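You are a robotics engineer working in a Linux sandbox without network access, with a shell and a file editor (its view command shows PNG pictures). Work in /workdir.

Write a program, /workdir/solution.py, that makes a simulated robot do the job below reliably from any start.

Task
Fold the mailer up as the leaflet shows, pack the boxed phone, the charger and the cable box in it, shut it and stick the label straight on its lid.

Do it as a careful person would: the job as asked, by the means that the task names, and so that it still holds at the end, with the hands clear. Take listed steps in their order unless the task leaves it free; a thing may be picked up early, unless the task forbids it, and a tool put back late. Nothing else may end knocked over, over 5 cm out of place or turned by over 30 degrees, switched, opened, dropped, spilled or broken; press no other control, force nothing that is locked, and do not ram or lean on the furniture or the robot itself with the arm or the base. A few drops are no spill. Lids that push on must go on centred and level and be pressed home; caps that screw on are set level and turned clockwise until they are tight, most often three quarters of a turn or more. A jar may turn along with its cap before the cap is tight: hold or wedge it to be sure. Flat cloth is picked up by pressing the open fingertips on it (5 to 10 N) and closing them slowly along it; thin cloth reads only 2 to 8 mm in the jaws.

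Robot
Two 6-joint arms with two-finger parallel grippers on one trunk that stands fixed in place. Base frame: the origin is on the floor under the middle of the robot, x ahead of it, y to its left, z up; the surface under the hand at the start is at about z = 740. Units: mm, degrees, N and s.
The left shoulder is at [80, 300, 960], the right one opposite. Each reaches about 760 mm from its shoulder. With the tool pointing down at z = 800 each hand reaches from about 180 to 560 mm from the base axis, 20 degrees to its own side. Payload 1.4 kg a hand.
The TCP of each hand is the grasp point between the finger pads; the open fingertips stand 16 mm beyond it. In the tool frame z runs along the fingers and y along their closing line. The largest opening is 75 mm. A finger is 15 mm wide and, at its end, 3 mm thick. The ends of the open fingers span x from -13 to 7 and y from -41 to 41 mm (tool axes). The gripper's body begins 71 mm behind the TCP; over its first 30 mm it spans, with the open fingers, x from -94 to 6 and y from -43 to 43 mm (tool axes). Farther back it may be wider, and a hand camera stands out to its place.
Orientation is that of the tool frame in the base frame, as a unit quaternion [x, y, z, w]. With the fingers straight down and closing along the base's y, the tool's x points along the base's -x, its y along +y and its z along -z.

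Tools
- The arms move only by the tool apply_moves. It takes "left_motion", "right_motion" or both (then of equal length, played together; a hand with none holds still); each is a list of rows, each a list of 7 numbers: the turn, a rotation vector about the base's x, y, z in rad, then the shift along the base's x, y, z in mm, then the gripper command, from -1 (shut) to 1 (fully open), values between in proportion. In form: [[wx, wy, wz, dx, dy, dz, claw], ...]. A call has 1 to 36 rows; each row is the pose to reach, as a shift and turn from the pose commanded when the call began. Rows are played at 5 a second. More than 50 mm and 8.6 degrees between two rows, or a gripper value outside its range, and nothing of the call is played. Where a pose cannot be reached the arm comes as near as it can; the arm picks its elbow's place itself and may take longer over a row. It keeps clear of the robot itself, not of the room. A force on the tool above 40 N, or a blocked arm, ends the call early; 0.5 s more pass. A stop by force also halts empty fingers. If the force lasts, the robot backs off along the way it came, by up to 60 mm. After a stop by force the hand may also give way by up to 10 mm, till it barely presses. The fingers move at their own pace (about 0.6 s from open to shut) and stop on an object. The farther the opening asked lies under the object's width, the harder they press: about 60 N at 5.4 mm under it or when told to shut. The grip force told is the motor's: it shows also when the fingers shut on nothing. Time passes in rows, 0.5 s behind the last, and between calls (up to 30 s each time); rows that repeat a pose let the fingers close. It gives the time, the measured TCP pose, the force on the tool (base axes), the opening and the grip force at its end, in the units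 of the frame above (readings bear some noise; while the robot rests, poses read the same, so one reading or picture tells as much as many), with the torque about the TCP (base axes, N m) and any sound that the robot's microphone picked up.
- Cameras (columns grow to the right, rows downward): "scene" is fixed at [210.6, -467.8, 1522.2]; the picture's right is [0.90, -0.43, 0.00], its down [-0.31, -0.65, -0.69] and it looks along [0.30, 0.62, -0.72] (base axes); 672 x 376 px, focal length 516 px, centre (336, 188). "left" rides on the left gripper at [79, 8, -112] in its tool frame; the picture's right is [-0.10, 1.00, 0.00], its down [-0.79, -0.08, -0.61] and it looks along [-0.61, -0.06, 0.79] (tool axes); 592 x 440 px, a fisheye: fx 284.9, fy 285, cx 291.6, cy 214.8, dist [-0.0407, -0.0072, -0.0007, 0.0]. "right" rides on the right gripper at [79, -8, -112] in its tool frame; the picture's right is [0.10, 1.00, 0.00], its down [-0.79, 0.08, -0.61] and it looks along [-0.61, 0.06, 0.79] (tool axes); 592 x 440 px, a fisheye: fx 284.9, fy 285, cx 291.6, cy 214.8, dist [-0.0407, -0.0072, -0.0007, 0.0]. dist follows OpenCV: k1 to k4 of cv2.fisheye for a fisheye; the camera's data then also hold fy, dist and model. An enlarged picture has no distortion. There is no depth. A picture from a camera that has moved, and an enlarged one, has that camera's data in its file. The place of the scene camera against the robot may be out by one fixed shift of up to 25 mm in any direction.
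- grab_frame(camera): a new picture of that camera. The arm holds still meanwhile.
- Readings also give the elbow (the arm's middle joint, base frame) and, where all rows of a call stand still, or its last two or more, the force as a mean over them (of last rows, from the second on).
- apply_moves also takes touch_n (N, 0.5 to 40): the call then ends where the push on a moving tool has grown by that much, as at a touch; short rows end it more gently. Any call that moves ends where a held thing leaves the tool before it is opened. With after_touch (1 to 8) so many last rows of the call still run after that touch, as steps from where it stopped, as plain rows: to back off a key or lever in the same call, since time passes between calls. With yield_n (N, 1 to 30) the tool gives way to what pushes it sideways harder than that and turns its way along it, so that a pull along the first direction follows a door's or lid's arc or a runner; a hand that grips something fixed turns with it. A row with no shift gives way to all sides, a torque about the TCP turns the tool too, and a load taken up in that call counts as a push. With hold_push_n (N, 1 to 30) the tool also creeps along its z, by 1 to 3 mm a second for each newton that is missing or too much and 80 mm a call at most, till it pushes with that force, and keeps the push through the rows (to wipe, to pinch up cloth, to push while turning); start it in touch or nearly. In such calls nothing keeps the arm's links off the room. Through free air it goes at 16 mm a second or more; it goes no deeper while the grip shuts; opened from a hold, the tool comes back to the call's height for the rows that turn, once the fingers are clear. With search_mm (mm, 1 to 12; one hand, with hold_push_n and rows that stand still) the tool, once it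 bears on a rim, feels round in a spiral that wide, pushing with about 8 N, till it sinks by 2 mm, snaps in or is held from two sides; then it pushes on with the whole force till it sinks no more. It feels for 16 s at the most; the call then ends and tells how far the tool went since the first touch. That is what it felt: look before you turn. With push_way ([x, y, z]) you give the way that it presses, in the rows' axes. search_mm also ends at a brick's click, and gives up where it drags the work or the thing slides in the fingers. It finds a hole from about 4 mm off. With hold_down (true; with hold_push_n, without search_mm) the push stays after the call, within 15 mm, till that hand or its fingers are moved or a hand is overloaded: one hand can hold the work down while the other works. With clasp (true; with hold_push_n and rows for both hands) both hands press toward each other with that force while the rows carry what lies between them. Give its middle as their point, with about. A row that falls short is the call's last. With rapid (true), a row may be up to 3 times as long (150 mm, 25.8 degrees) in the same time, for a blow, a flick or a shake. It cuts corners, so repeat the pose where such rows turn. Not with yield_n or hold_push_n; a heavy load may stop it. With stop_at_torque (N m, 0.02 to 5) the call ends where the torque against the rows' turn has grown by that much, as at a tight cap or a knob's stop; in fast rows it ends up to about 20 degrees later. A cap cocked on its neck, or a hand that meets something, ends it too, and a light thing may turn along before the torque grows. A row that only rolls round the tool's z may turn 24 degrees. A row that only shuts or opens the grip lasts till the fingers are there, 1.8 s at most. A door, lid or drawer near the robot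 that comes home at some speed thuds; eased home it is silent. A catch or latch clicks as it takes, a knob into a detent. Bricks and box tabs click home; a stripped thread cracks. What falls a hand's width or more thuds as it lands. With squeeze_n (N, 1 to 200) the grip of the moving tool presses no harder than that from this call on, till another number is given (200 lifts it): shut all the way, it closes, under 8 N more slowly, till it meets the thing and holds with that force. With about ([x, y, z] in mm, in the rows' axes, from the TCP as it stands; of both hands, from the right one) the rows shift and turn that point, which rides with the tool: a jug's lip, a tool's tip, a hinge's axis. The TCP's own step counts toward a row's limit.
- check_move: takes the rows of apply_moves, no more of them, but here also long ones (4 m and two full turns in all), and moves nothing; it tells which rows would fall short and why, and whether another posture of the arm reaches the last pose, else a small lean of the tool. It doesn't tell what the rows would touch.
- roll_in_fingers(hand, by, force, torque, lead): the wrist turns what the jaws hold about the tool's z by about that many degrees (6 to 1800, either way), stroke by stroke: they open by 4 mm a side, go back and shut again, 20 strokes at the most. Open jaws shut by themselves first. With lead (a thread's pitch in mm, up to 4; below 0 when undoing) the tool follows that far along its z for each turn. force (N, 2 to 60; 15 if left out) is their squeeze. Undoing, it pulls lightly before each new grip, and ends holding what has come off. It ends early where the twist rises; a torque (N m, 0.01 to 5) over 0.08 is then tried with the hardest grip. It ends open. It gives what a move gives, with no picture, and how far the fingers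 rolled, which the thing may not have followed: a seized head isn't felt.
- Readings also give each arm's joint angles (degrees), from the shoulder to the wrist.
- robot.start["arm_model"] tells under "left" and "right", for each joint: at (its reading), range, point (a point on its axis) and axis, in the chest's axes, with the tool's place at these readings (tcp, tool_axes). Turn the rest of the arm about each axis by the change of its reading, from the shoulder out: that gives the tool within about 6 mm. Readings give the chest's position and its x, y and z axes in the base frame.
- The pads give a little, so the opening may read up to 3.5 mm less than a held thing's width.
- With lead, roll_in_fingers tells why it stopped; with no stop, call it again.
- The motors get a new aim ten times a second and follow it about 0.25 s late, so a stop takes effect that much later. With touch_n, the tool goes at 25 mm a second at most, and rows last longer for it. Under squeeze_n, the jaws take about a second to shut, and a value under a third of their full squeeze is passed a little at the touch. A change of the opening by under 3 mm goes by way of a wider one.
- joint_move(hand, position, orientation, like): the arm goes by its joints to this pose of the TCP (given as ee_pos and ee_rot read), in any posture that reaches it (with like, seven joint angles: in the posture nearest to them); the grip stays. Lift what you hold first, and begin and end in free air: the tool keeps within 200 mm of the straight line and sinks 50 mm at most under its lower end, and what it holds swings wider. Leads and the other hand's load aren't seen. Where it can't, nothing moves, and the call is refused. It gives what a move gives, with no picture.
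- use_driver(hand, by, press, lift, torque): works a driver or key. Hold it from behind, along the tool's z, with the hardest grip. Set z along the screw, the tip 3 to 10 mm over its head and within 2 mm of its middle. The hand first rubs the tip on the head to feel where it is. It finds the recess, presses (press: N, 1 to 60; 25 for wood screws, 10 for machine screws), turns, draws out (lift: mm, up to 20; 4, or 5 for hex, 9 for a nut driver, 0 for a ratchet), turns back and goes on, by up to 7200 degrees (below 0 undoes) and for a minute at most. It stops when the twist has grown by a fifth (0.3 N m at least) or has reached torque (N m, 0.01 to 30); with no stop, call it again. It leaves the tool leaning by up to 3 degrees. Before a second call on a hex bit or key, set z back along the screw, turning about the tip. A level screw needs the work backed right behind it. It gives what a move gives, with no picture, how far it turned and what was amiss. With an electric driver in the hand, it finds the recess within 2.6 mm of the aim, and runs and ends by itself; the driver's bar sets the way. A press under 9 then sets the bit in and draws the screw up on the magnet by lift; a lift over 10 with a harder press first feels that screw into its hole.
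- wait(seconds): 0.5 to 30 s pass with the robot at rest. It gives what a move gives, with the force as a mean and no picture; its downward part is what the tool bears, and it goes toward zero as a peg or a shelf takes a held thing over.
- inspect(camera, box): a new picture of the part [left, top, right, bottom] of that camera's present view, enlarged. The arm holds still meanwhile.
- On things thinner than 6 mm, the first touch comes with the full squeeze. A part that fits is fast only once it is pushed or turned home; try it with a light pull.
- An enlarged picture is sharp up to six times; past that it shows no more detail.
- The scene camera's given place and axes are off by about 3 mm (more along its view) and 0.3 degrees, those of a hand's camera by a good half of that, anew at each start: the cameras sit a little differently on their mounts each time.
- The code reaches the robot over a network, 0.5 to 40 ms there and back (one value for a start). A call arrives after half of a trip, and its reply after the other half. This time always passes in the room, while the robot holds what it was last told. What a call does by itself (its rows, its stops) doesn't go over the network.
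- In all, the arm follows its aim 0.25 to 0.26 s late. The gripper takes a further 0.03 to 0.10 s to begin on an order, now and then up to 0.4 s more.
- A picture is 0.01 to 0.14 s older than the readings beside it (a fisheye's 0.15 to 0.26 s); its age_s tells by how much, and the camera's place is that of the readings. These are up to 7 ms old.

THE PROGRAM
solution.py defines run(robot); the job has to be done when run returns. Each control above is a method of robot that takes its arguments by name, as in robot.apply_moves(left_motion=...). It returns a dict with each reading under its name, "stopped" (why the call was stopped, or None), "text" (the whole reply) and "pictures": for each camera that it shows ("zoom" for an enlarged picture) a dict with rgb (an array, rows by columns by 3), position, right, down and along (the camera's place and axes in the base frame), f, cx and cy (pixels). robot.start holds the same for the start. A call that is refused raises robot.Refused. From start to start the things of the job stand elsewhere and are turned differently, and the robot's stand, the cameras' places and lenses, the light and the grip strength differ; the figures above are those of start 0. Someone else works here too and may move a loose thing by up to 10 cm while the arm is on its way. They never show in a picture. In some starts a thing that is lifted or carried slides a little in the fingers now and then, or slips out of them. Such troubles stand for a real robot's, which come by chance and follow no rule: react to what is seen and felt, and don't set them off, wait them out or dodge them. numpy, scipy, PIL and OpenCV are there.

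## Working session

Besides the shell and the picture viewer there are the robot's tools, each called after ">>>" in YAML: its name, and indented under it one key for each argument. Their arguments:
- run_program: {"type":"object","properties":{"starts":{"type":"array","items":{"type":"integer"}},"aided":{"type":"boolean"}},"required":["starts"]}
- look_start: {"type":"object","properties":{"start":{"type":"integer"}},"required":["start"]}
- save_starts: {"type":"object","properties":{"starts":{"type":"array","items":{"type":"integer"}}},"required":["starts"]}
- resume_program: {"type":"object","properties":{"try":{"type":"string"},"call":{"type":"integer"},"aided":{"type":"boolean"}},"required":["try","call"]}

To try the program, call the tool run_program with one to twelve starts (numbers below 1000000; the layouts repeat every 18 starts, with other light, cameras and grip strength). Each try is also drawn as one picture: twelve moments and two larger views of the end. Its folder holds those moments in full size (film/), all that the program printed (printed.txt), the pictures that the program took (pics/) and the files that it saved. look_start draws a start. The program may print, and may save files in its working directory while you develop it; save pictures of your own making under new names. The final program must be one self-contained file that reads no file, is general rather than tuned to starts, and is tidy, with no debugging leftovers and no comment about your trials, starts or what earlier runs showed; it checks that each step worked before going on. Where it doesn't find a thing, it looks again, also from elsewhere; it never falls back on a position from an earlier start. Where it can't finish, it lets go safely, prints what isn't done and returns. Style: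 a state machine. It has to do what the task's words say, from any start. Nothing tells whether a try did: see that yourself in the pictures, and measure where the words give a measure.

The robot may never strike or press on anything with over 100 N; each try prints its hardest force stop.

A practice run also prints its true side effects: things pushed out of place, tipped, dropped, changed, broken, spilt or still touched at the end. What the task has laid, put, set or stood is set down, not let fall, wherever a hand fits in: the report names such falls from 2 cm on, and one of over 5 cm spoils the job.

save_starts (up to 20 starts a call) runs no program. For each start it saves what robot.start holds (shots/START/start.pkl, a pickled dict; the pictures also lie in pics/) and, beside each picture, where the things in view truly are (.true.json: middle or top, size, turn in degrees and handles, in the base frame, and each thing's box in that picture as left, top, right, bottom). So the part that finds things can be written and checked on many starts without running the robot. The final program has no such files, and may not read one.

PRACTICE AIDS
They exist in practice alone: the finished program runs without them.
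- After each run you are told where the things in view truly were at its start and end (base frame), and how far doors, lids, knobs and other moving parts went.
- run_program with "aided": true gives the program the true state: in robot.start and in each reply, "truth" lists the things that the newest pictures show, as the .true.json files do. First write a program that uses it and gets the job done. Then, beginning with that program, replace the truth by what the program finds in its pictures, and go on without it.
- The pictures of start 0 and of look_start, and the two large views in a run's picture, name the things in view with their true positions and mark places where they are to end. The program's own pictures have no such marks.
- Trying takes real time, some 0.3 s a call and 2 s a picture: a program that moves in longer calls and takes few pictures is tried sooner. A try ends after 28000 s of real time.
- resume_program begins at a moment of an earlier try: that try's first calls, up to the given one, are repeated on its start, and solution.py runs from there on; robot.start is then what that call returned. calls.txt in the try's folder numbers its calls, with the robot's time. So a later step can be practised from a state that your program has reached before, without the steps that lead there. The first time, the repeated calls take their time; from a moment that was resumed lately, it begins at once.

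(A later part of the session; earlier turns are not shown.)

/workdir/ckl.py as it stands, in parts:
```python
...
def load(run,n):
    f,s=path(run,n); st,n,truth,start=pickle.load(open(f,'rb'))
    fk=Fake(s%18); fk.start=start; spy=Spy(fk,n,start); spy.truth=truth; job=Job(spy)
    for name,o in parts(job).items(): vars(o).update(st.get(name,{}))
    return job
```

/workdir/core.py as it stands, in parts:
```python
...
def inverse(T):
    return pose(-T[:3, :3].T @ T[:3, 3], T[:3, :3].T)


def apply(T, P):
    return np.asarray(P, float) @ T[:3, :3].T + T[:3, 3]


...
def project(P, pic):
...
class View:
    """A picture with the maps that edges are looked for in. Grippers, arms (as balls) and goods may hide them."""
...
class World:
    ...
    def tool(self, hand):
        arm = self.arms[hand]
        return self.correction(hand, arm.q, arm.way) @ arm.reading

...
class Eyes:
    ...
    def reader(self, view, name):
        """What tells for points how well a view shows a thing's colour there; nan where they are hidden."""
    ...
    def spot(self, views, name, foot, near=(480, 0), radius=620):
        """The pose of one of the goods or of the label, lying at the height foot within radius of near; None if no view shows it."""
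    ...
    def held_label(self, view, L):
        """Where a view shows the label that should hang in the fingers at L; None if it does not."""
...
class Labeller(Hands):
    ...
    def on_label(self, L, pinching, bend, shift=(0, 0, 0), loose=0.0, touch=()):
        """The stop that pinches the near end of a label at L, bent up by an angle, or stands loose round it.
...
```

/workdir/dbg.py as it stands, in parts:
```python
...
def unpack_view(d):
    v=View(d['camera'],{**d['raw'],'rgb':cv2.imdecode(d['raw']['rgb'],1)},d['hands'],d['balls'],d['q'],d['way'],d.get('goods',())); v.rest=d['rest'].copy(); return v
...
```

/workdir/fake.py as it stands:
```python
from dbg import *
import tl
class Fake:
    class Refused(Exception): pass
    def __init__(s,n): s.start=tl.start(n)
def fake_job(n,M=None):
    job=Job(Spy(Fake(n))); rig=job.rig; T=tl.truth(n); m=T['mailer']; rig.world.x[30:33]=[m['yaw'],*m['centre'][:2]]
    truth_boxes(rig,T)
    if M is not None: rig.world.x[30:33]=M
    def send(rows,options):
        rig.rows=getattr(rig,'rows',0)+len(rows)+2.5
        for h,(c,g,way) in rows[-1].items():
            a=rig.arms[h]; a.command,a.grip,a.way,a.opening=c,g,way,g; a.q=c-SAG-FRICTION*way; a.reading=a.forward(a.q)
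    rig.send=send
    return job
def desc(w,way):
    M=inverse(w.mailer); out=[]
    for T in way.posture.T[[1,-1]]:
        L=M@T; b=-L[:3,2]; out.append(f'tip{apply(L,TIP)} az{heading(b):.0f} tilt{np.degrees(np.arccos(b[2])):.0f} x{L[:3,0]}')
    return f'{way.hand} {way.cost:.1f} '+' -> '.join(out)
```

View /workdir/runs/093_start4/film.png

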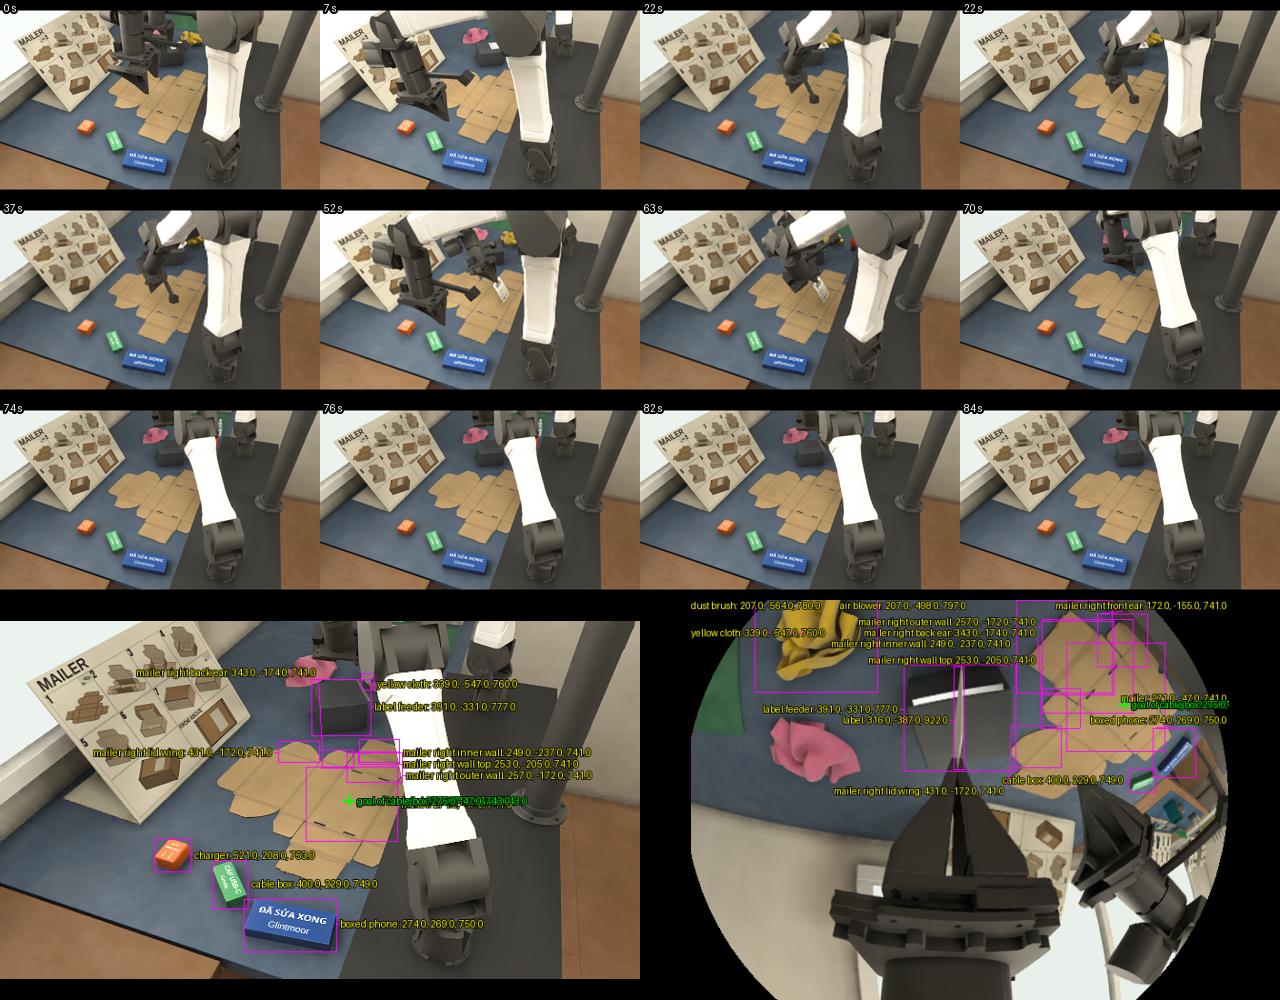

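```bash
cd /workdir && grep -h "TEXT" runs/093_start9/log.txt runs/093_start3/log.txt | cut -c1-330 | head -5; grep -n "def held_label" -A32 src/f_*.py; grep -n "def gauge_label" -A16 src/f_*.py; grep -n "def lookout" -A28 src/f_*.py; ls runs/093_start4/pics | grep png | tr '\n' ' '; tail -12 runs/093_start16/log.txt | cut -c1-140
```

```text
TEXT 27 ["right hand out of reach, approached as far as the arm can: row 2 (row 2: the arm would meet the robot's body; short by 7.0 mm and 2.0 degrees)"]
TEXT 28 ["right hand out of reach, approached as far as the arm can: row 1 (row 1: the arm would meet the robot's body; short by 31.0 mm and 1.0 degrees)"]
TEXT 34 ["right hand out of reach, approached as far as the arm can: row 3 (row 3: the arm would meet the robot's body; short by 3.0 mm and 1.0 degrees)"]
TEXT 35 ["right hand out of reach, approached as far as the arm can: row 1 (row 1: the arm would meet the robot's body; short by 19.0 mm and 1.0 degrees)"]
TEXT 38 ["left hand out of reach, approached as far as the arm can: row 31 (row 31: the arm would meet the robot's body; short by 12.0 mm and 3.0 degrees)"]
224:    def held_label(self, view, L):
225-        """Where a view shows the label that should hang in the fingers at L; None if it does not."""
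226-        half, values = HALF_SIZE["label"], self.reader(view, "label")
227-        Q = vec(*[(s * half[0], y, 0) for s in (1, -1) for y in range(-24, 40, 6)], *[(x, half[1], 0) for x in range(-24, 25, 8)])
228-        X = np.where(Q[:, 1:2] < half[1], np.sign(Q) * (1, 0, 0), (0, 1, 0))
229-        place, fall, seen = match(lambda P: values(apply(L, P)), lambda *place: (apply(standing(place, 0), Q), X @ yaw_turn(place[0]).T),
230-                                  vec(0, 0, 0), [(3, 21, 4, 28), (1, 3, 1.5, 4.5), (0.5, 1, 0.5, 1.5)])
231-        return L @ standing(place, 0) if seen > 0.4 and fall > 0.45 * seen else None
232-
233-    def find_label(self, views, **where):
234-        """Find the label, and its feeder under the end that is stuck on."""
235-        L = self.spot(views, "label", self.world.table + 2 * HALF_SIZE["feeder"][2], **where)
236-        if L is None:
237-            return False
238-        if where:
239-            L = nearest_turn(L, self.rig.boxes["label"][0])
240-        else:
241-            beside = np.array([[(x, s * y, 0) for x in (-45, 45) for y in (40, 60, 80)] for s in (1, -1)])
242-            dark = np.nansum([self.reader(view, "feeder")(apply(L, beside)) for view in views], (0, 2))
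243-            L = L @ pose((0, 0, 0), yaw_turn(180 * (dark[1] > dark[0])))
244-        self.rig.boxes["label"] = L, HALF_SIZE["label"] + UP
245-        self.rig.boxes["feeder"] = L @ pose((0, 41, -HALF_SIZE["feeder"][2])), HALF_SIZE["feeder"]
246-        return True
247-
248-    def find_room(self, views):
249-        """Find the table's edges, the leaflet and whatever else stands about, by where the views show the bare table."""
250-        boxes, table = self.rig.boxes, self.world.table
251-        readers = [self.reader(view, "table") for view in views]
252-
253-        def bare(height):
254-            shown = [cv2.erode((np.nan_to_num(values(TABLE_GRID + (table + height) * UP)) > 0.5).astype(np.uint8), np.ones((2, 2), np.uint8))
255-                     for values in readers]
256-            return np.max(shown, 0)
205:    def gauge_label(self, view):
206-        """Correct the height at which a hand is thought to be, by how large its picture shows the label."""
207-        L, half, steps = self.rig.boxes["label"][0], HALF_SIZE["label"], np.linspace(-8, 8, 65)
208-        for share in (0.75, 0.75):
209-            if (L := self.spot([view], "label", L[2, 3], L[:2, 3], 60)) is None:
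210-                return
211-            eye = self.world.pic(view)["position"]
212-            Q, X = box_outline(half, L[2, 3], eye)(*place_of(L))
213-            across = self.reader(view, "label")(Q[:, None] + steps[:, None] * X[:, None])
214-            clear = (across[:, :4].min(1) > 0.7) & (across[:, -4:].max(1) < 0.3) & np.isfinite(across).all(1)
215-            if clear.sum() < 16:
216-                return
217-            Q, X, beyond, weights = Q[clear] - L[:3, 3], X[clear], 16 * across[clear].mean(1) - 8, np.ones(clear.sum())
218-            A = np.column_stack([(Q * X).sum(1), X[:, :2], cross(Q, X)[:, 2]])
219-            for _ in range(8):
220-                fit = np.linalg.lstsq(A * weights[:, None], beyond * weights, rcond=None)[0]
221-                weights = 1 / np.hypot(1, (beyond - A @ fit) / 0.3)
322:    def lookout(self, target, hands=HANDS, hinges=(), steep=False):
323-        """The picture of a hand, with shut fingers, that has gone to where its camera has a good view of a point and of
324-        these hinges; a steep one looks into the box."""
325-        rig, clouds, found = self.rig, {}, []
326-        for hand in hands:
327-            other, now = rig.posture(OTHER[hand]), self.world.tool(hand)
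328-
329-            def cost(x, hand=hand, other=other, now=now):
330-                eye = target + x[3] * unit(vec(x[0], x[1] * SIDE[hand], 1))
331-                stop = Stop(looking(eye, target, polar(180 + x[2] * SIDE[hand])))
332-                rated, posture = rig.rate(hand, [stop], clouds)
333-                rated += shortfall(posture.from_arm(other), 25, 60) * (1 if OTHER[hand] in rig.busy else 0.03) + gap(now, stop.T)[0] / 150
334-                rated += self.blindness(posture, other, hinges) if hinges and rated < PROHIBITIVE else 10 * len(hinges)
335-                slant = (x[:2] - (-0.12, 0)) / 0.15 if steep else (x[:2] - (-0.4, 0.6)) / 0.45
336-                return rated + slant @ slant + (x[2] / 70) ** 2, (hand, stop)
337-            found.append(search(cost, [(-1.1, 0.4), (-0.5, 1.3), (-90, 60), (260, 340)], rig.rng, 32)[:2])
338-        rated, (hand, stop) = min(found, key=lambda item: item[0])
339-        if rated >= PROHIBITIVE:
340-            raise Trouble("there is no place to look from")
341-        rig.travel(hand, [stop])
342-        return rig.view(hand)
343-
344-    def aside(self, hand, stop, target):
345-        """A stop near another from which the hand's camera sees a target at another angle."""
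346-        sight = unit(target - apply(stop.T, LENS))
347-
348-        def cost(x):
349-            other = shifted(stop, x)
350-            return self.rig.rate(hand, [other], {})[0] + ((np.linalg.norm(cross(x, sight)) - 80) / 15) ** 2 + (x @ sight / 30) ** 2, other
000_left.png 000_right.png 000_scene.png 003_left.png 004_right.png 007_left.png 008_right.png 010_left.png 011_right.png 012_scene.png 014_left.png 015_right.png 018_left.png 019_right.png 021_left.png 022_right.png 026_right.png 027_scene.png 030_right.png 038_right.png 045_left.png 048_left.png 050_left.png 052_left.png 057_right.png 058_scene.png 060_left.png 061_scene.png 063_left.png 064_scene.png 066_right.png 067_scene.png 069_right.png 070_scene.png 072_left.png 073_scene.png 075_left.png 076_scene.png 078_right.png 079_scene.png 46 t83 land<lay L[125.7 -35.4 13.6] e[2.5 6.3 5.1] felt[0 -1 0] F6 | m[465, 132][-100, 0]
47 t85 land<lay L[124.5 -37.8 4. ] e[1.4 3.9 4.1] felt[0 -1 -8] F11 | m[465, 132][-100, 0]
48 t87 lay<lay_label L[124.5 -37.7 4. ] e[1.4 4.1 4.1] felt[0 -1 -8] F11 R[125.2 -93. 20.8] e[0.4 4.4 8.7] felt[0 0 -1] F3 o8.8/0 | m[465, 1
49 t90 lay<lay_label L[124.6 -37.8 4. ] e[1.5 4. 4.1] felt[0 -1 -8] F11 R[118.6 -113.8 27.7] e[1.1 0.6 -1.2] felt[1 -1 0] F4 o8.8/0 | m[465,
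TEXT 50 ['right hand out of reach, approached as far as the arm can: row 3 (row 3: the arm would meet the other arm; short by 6.0 mm and 0.0
50 t92 lay<lay_label L[124.6 -37.8 4.1] e[1.5 3.9 4.1] felt[0 -1 -8] F10 R[113.8 -122.6 37.2] e[2.4 8.9 -9. ] felt[1 -5 3] F4 o8.8/0 | m[465
51 t94 lay<lay_label L[111.5 -34.3 59.1] e[-1.1 -1.6 -2.9] felt[0 0 0] F4 | m[465, 133][-100, 0]
===== smooth_label
53 t98 fly<travel L[110.4 -71. 140. ] e[-0.7 -0.5 -2.2] felt[0 1 1] F4 | m[465, 133][-100, 0]
  track 54  234/267 d[-0 4 -6] 
55 t107 fly<travel L[-72.9 -3.8 208.4] e[-1.7 1.2 -1.3] felt[0 0 1] F11 | m[465, 133][-100, 0]
  track 57  632/663 d[-1 5 -5] 
```

```bash
cd /workdir && grep -n "def find_good" -B2 -A22 src/f_*.py; grep -n "def spot" -A40 src/f_*.py;  grep -n "def look_round" -A22 src/f_*.py; python - <<'EOF'
import glob,cv2,numpy as np
a=[f for f in sorted(glob.glob('runs/093_start4/pics/*left.png'))][-7:-3]
b=sorted(glob.glob('runs/093_start12/pics/*.png'))[:13]
b=[f for f in b if 'left' in f][:3]+[f for f in b if 'scene' in f][:1]
print(a,b)
ims=[cv2.resize(cv2.imread(f),(400,297)) for f in a+b]
while len(ims)<8: ims.append(ims[0]*0)
cv2.imwrite('v.png',np.vstack([np.hstack(ims[:4]),np.hstack(ims[4:8])]))
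EOF
```

```text
172-        return standing(max(found, key=lambda item: item[0])[1], foot + half[2]) if found else None
173-
174:    def find_good(self, views, name, near=(480, 0), radius=620):
175-        """Find one of the goods, at the height of whatever it lies on."""
176-        others = {other: box for other, box in self.rig.boxes.items() if other != name}
177-        foot = self.world.footing(vec(*near, 0), others) if radius < 200 else self.world.table
178-        G = self.spot(views, name, foot, near, radius)
179-        if G is not None and abs(self.world.footing(G[:3, 3], others) - foot) > 5:
180-            G = self.spot(views, name, self.world.footing(G[:3, 3], others), G[:2, 3], 40)
181-        if G is not None:
182-            self.rig.boxes[name] = G, HALF_SIZE[name]
183-        return G is not None
184-
185-    def held_good(self, view, name, G):
186-        """Where a view shows the good that should stand level in the fingers at G; they leave only its length in doubt."""
187-        half = HALF_SIZE[name]
188-        outline = box_outline(half, G[2, 3] - half[2], self.world.pic(view)["position"])
189-        place, fall, seen = match(self.reader(view, name), outline, place_of(G), [(3, 27, 1, 0), (1, 3, 1, 0)])
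190-        along = G[:2, 1] @ (place[1:] - G[:2, 3]) * (fall > 0.3 * seen > 0.04)
191-        return G @ pose((0, along, 0))
192-
193-    def gauge_height(self, views, name):
194-        """Correct the height at which a hand is thought to be, by where the lines of sight to a thing cross in two of
195-        its pictures."""
196-        G, half = self.rig.boxes[name][0], HALF_SIZE[name]
156:    def spot(self, views, name, foot, near=(480, 0), radius=620):
157-        """The pose of one of the goods or of the label, lying at the height foot within radius of near; None if no view shows it."""
158-        half, found = HALF_SIZE[name], []
159-        grid = TABLE_GRID + (foot + half[2]) * UP
160-        for view in views:
161-            values, eye = self.reader(view, name), self.world.pic(view)["position"]
162-            image = np.nan_to_num(values(grid)) * (np.linalg.norm(grid[..., :2] - near, axis=-1) < radius + half[1])
163-            image *= np.linalg.norm((grid - eye)[..., :2], axis=-1) < 1.6 * (eye[2] - foot)
164-            _, _, stats, middles = cv2.connectedComponentsWithStats((image > 0.5).astype(np.uint8))
165-            for area, middle in zip(stats[1:, 4] * CELL ** 2 / (4 * half[0] * half[1]), middles[1:]):
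166-                if 0.3 < area < 2.4:
167-                    start = vec(0, *(grid[0, 0, :2] + CELL * middle[::-1]))
168-                    levels = [(4, 24, 10, 90), (1.5, 4.5, 3, 9), (0.5, 1.5, 0.75, 2.25)]
169-                    place, fall, seen = match(values, box_outline(half, foot, eye), start, levels)
170-                    if seen > 0.5 and fall > 0.3 * seen:
171-                        found.append((fall * (1.5 - np.linalg.norm(eye - vec(*place[1:], foot)) / 2000), place))
172-        return standing(max(found, key=lambda item: item[0])[1], foot + half[2]) if found else None
173-
174-    def find_good(self, views, name, near=(480, 0), radius=620):
175-        """Find one of the goods, at the height of whatever it lies on."""
176-        others = {other: box for other, box in self.rig.boxes.items() if other != name}
177-        foot = self.world.footing(vec(*near, 0), others) if radius < 200 else self.world.table
178-        G = self.spot(views, name, foot, near, radius)
179-        if G is not None and abs(self.world.footing(G[:3, 3], others) - foot) > 5:
180-            G = self.spot(views, name, self.world.footing(G[:3, 3], others), G[:2, 3], 40)
181-        if G is not None:
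182-            self.rig.boxes[name] = G, HALF_SIZE[name]
183-        return G is not None
184-
185-    def held_good(self, view, name, G):
186-        """Where a view shows the good that should stand level in the fingers at G; they leave only its length in doubt."""
187-        half = HALF_SIZE[name]
188-        outline = box_outline(half, G[2, 3] - half[2], self.world.pic(view)["position"])
189-        place, fall, seen = match(self.reader(view, name), outline, place_of(G), [(3, 27, 1, 0), (1, 3, 1, 0)])
190-        along = G[:2, 1] @ (place[1:] - G[:2, 3]) * (fall > 0.3 * seen > 0.04)
191-        return G @ pose((0, along, 0))
192-
193-    def gauge_height(self, views, name):
194-        """Correct the height at which a hand is thought to be, by where the lines of sight to a thing cross in two of
195-        its pictures."""
196-        G, half = self.rig.boxes[name][0], HALF_SIZE[name]
98:    def look_round(self, aside=0.0):
99-        """Pictures of the whole table, from places that lie up to so many millimetres from the usual ones."""
100-        rig, views = self.rig, []
101-        for eye, target in self.LOOKOUTS:
102-            eye = eye + aside * rig.rng.uniform((-0.3, -0.3, -1), (1, 1, 0))
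103-            stops = {hand: [Stop(looking(eye * (1, SIDE[hand], 1), vec(*target) * (1, SIDE[hand], 1)))] for hand in HANDS}
104-            if views:
105-                rig.move(220, **stops)
106-            else:
107-                for hand in sorted(HANDS, key=lambda hand: SIDE[hand] * self.world.tool(hand)[1, 3]):
108-                    rig.travel(hand, stops[hand])
109-            views += [rig.view(hand) for hand in HANDS]
110-        return views + [rig.view("scene")]
111-
112-    def seek_mailer(self, view, place, span, turn_span):
113-        """Where a view shows the mailer, in the shape that it has, within these spans of a place; how clearly."""
114-        world, eye = self.world, self.world.pic(view)["position"]
115-        shape = panel_frames(np.eye(4), world.angles)
116-
117-        def outline(*place):
118-            M = standing(place, world.table + HALF_CARD)
119-            _, Q, X, kind = visible_edges({name: M @ F for name, F in shape.items()}, eye)
120-            pick = np.flatnonzero(kind == AGAINST_ROOM)
['runs/093_start4/pics/048_left.png', 'runs/093_start4/pics/050_left.png', 'runs/093_start4/pics/052_left.png', 'runs/093_start4/pics/060_left.png'] ['runs/093_start12/pics/000_left.png', 'runs/093_start12/pics/003_left.png', 'runs/093_start12/pics/007_left.png', 'runs/093_start12/pics/000_scene.png']
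```

View /workdir/v.png

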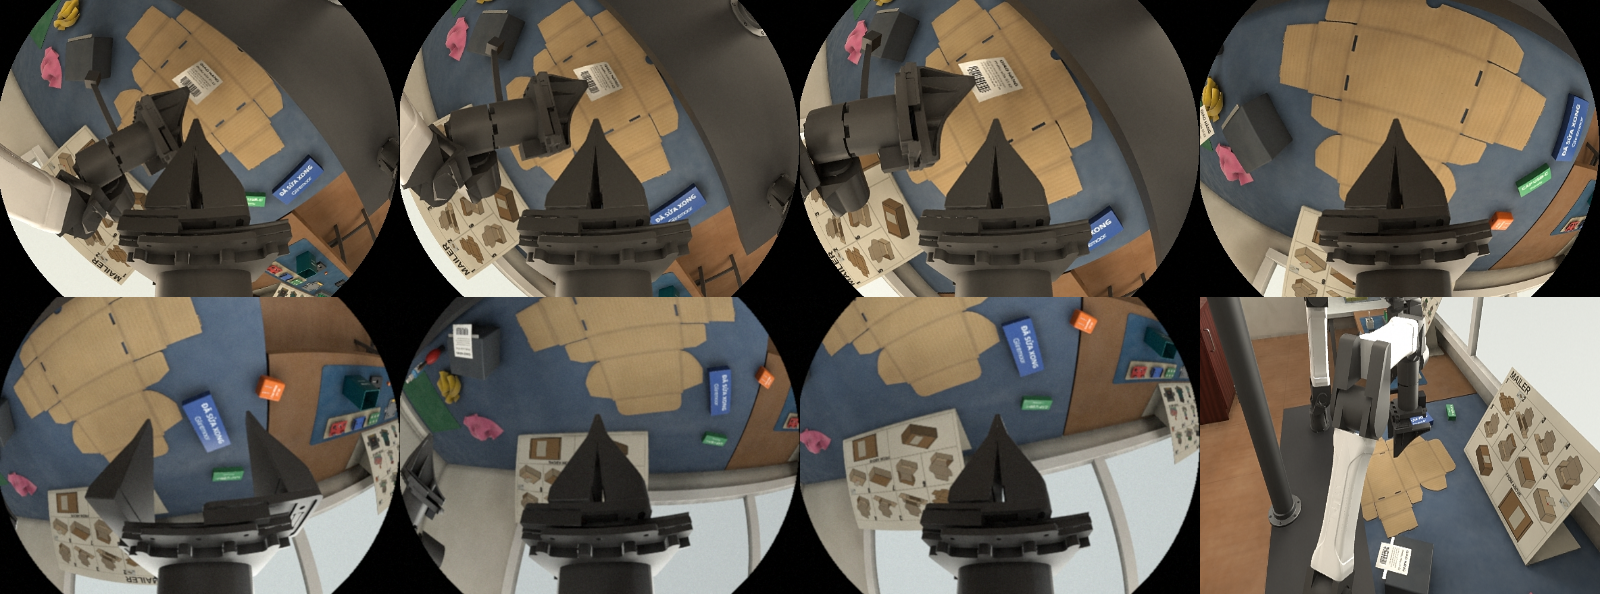

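```bash
cd /workdir && sed -n 1,97p src/f_*.py; cat ckl.py; cat > t_d.py <<'EOF'
from ckl import *
import glob
job=load('093_start4',34); lb=job.labeller; rig=job.rig; w=job.world; e=job.eyes
for f in sorted(glob.glob('runs/093_start4/tr_*.pkl')):
    rec=pickle.load(open(f,'rb')); v=unpack_view(rec['views'][0]); w.x[:]=rec['x']
    if v.camera!='left' or not 36<int(f[-8:-4])<50: continue
    D=v.hands[0][0]@inverse(w.tool('left')); pic=w.pic(v)
    C=np.eye(4); C[:3,:3]=np.column_stack([pic['right'],pic['down'],pic['along']]); C[:3,3]=pic['position']
    R=np.eye(4); R[:3,:3]=np.column_stack([v.raw['right'],v.raw['down'],v.raw['along']]); R[:3,3]=v.raw['position']
    L=C@inverse(R)@v.hands[1][0]@inverse(lb.on_label(np.eye(4),lb.pinching,0).T)
    val=e.reader(v,'label'); G=np.stack(np.meshgrid(np.arange(-60,61,8.),np.arange(-50,80,8.),[0.],indexing='xy'),-1)[:,:,0]
    print(f,L[:3,3].round(),L[:3,2].round(2),e.held_label(v,L) is not None)
    if f.endswith(('43.pkl','41.pkl')): print('\n'.join(''.join(' ' if np.isnan(x) else str(min(9,int(x*10))) for x in r) for r in val(apply(L,G))))
EOF
python t_d.py
```

```text
# ---------------------------------------------------------------- finding things

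LENS = vec(79, 0, -112)                             # a hand's camera in its tool frame
LENS_AXIS = vec(-0.61, 0, 0.79)
CLEAR_SIGHT = unit(vec(-0.33, 0, 1))                # the way it looks past the fingers
HALF_SIZE = {"phone": vec(28, 65, 10), "cable box": vec(17, 40, 9), "charger": vec(20, 24, 13), "label": vec(30, 42, 0),
             "feeder": vec(60, 59, 37.5)}
GOODS = ("phone", "charger", "cable box")


def looking(eye, target, up=(-1, 0, 0)):
    """Tool pose from which the camera at eye sees a target past the fingers, with the picture's top toward up."""
    sight = unit(target - eye)
    return tip_at(eye, axes(sight, cross(sight, vec(*up))) @ axes(CLEAR_SIGHT, (0, 1, 0)).T, LENS)


def nearest_turn(G, like):
    """The pose G of a box or, if that is more like another pose, G turned by half a turn."""
    return G if G[:3, 0] @ like[:3, 0] > 0 else G @ pose((0, 0, 0), yaw_turn(180))


def tinted(name, red, blue, light):
    """How well pixels fit a thing, by the logarithms of their redness, blueness and brightness against the table's."""
    if name == "table":
        return ramp(np.hypot(red, blue), 0.14, 0.09) * ramp(light, 0.6, 0.4)
    if name == "phone":
        return ramp(blue - 0.3 * red, 0.08, 0.3)
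    if name == "cable box":
        return ramp(red + blue, -0.25, -0.65) * ramp(red, 0.05, -0.05) * ramp(light, -0.15, 0.15)
    if name == "charger":
        return ramp(red, 0.53, 0.68) * ramp(blue, -0.35, -0.5)
    neutral = ramp(np.hypot(red - 0.16, blue + 0.19), 0.2, 0.12)
    return neutral * (ramp(light, 0.4, 0.85) if name == "label" else ramp(light, 0.45, 0.3))


def match(values, outline, place, levels):
    """Move a place (yaw, x, y), in ever finer steps, to where values(P) falls most from within outline(place) to
    beyond it. levels give the step and span of the shift and of the turn. Returns the place, that fall and the share
    of the outline that is in sight."""
    for step, span, turn_step, turn_span in levels:
        grid = np.arange(-span, span + 0.01, step)
        shifts = np.stack(np.meshgrid(grid, grid, [0.0]), -1).reshape(-1, 1, 3)
        found = []
        for yaw in place[0] + np.arange(-turn_span, turn_span + 0.01, turn_step):
            Q, X = outline(yaw, *place[1:])
            fall = values(Q - max(step, 1.5) * X + shifts) - values(Q + max(step, 1.5) * X + shifts)
            k = np.argmax(np.nansum(fall, 1))
            found.append((np.nansum(fall[k]) / len(Q), np.isfinite(fall[k]).mean(), vec(yaw, *(place[1:] + shifts[k, 0, :2]))))
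        score, seen, place = max(found, key=lambda item: item[0])
    return place, score, seen


def box_outline(half, foot, eye):
    """The outline that a box standing at the height foot shows from eye."""
    X = np.repeat(vec((1, 0, 0), (0, 1, 0), (-1, 0, 0), (0, -1, 0)), 8, 0)
    Q = (X + cross(UP, X) * np.tile(np.linspace(-0.85, 0.85, 8), 4)[:, None]) * half

    def outline(yaw, x, y):
        R = yaw_turn(yaw)
        P, out = Q @ R.T + (x, y, foot), X @ R.T
        return P + np.outer(((eye - P) * out).sum(1) < 0, 2 * half[2] * UP), out
    return outline


class Eyes:
    """Finds the mailer and the things round it, and follows the mailer's shape."""

    # Where the left hand's camera goes to look round, and what it looks at; the right hand mirrors it.
    LOOKOUTS = [((230, 170, 1120), (400, 90, 740)), ((290, 280, 1100), (520, 300, 740)), ((250, 290, 1080), (300, 300, 740))]

    def __init__(self, rig):
        self.rig, self.world = rig, rig.world
        self.table_colour = {}
        self.table_edges = None                             # x of the near one, y of the left one

    def reader(self, view, name):
        """What tells for points how well a view shows a thing's colour there; nan where they are hidden."""
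        colour, shown = view.colour + 3, view.maps[..., 3] > 0
        if name == "mailer":
            image = view.maps[..., 2]
        else:
            r, g, b = colour.transpose(2, 0, 1)
            table = shown & (b > 1.25 * r) & (b > 1.08 * g) & (b < 1.9 * r) & (b > 35)
            if table.mean() > 0.08 or view.camera not in self.table_colour:
                self.table_colour[view.camera] = np.median(colour[table if table.any() else shown], 0)
            r, g, b = np.log(colour / self.table_colour[view.camera]).transpose(2, 0, 1)
            image = tinted(name, r - g, b - g, g)
            if name in HALF_SIZE:
                image = cv2.morphologyEx(image, cv2.MORPH_CLOSE, np.ones((5, 5), np.uint8))
        pic, image = self.world.pic(view), np.where(shown, image, np.nan).astype(np.float32)

        def values(P):
            px = project(P.reshape(-1, 3), pic).astype(np.float32).reshape(*P.shape[:2], 2)
            return cv2.remap(image, px[..., 0], px[..., 1], cv2.INTER_LINEAR, borderValue=np.nan)
        return values

"""load a checkpoint offline: job=load('086_start4',48)"""
from fake import *
import re as _re
def path(run,n):
    d=glob.glob(f'/workdir/runs/{run}*')[0]; t=float([l for l in open(d+'/calls.txt') if l.startswith(f'{n} ')][0].split()[1]); s=int(d.split('start')[1])
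    fs=[f for f in glob.glob('/workdir/ck/*.pkl') if abs(float(os.path.basename(f).split('_')[0])-t)<0.11]
    import tl; m=tl.truth(s%18)['label']['centre']
    fs=[f for f in fs if pickle.load(open(f,'rb'))[1]==n]
    if len(fs)>1: fs.sort(key=lambda f:np.linalg.norm(pickle.load(open(f,'rb'))[0]['rig']['boxes'].get('label',(np.eye(4),))[0][:2,3]-m[:2]))
    return fs[0],s
def load(run,n):
    f,s=path(run,n); st,n,truth,start=pickle.load(open(f,'rb'))
    fk=Fake(s%18); fk.start=start; spy=Spy(fk,n,start); spy.truth=truth; job=Job(spy)
    for name,o in parts(job).items(): vars(o).update(st.get(name,{}))
    return job
runs/093_start4/tr_0038.pkl [253. -46. 806.] [-0.8  0.1  0.6] False
runs/093_start4/tr_0040.pkl [254. -46. 806.] [-0.8  0.1  0.6] False
runs/093_start4/tr_0042.pkl [254. -46. 806.] [-0.8  0.1  0.6] False
runs/093_start4/tr_0044.pkl [254. -46. 806.] [-0.8  0.1  0.6] False
```

```bash
cd /workdir && sed -i "s/('43.pkl','41.pkl')/('44.pkl',)/" t_d.py && cat >> t_d.py <<'EOF'
    if f.endswith('44.pkl'):
        c=v.colour+3; px=project(apply(L,vec((0,0,0),(-20,30,0),(20,30,0),(20,-10,0))),pic).round().astype(int); print(px,e.table_colour)
        for x,y in px: r,g,b=np.log(c[y,x]/e.table_colour['left']); print(c[y,x],round(r-g,2),round(b-g,2),round(g,2))
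import json
for f in sorted(glob.glob('runs/093_start12/pics/0[01]*left.png'))[1:4]:
    j=json.load(open(f[:-3]+'json')); pic={k:np.array(x) if isinstance(x,list) else x for k,x in j.items()}; pic['rgb']=cv2.imread(f)[...,::-1].copy()
    v=View('left',pic,[],[],rig.arms['left'].q,rig.arms['left'].way,()); w.pic=lambda v:v.raw; e.table_colour.clear()
    val=e.reader(v,'cable box'); G=TABLE_GRID+749*UP; im=np.nan_to_num(val(G))*(np.linalg.norm(G[...,:2]-(643,395),axis=-1)<120)
    print(f,(im>0.5).sum()*25/(4*17*40),np.linalg.norm(pic['position'][:2]-(643,395))/(pic['position'][2]-740), e.spot([v],'cable box',740) is not None)
    g=np.array(pic['rgb'],float); m=(g[...,1]>1.35*g[...,0])&(g[...,1]>1.1*g[...,2]); m[:,:330]=0; c=np.median(v.colour[m],0)+3; r,g,b=np.log(c/e.table_colour['left']); print(m.sum(),round(r-g,2),round(b-g,2),round(g,2))
EOF
python t_d.py
```

```text
runs/093_start4/tr_0038.pkl [253. -46. 806.] [-0.8  0.1  0.6] False
runs/093_start4/tr_0040.pkl [254. -46. 806.] [-0.8  0.1  0.6] False
runs/093_start4/tr_0042.pkl [254. -46. 806.] [-0.8  0.1  0.6] False
runs/093_start4/tr_0044.pkl [254. -46. 806.] [-0.8  0.1  0.6] False
00000     00000 
00021     0000  
000152   1000   
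000232  110000  
0001321100000000
0000000000000000
0000000000000000
0000000000000000
0000000000000000
0000000000000000
0000000000000000
0000000000000000
0000000000000000
0000000000000000
0000000000000000
0000000000000000
0000000000000000
[[293 117]
 [306  96]
 [326 128]
 [295 137]] {'left': array([65.4, 85.1, 97.8], dtype=float32), 'right': array([63.2, 76.5, 85.3], dtype=float32), 'scene': array([ 85.2,  99.6, 110.8], dtype=float32)}
[181.1 167.4 142.7] 0.34 -0.3 0.68
[170.  157.3 134.3] 0.34 -0.3 0.61
[165.1 150.4 125.9] 0.36 -0.32 0.57
[190.8 175.9 149.9] 0.34 -0.3 0.73
runs/093_start12/pics/003_left.png 0.8731617647058824 1.2292904229146127 False
1991 -0.01 -0.31 -2.71
runs/093_start12/pics/007_left.png 0.9742647058823529 1.019696638519934 False
2378 -0.01 -0.31 -2.74
runs/093_start12/pics/010_left.png 0.5330882352941176 1.1897166680983737 False
1967 -0.01 -0.33 -3.0
```

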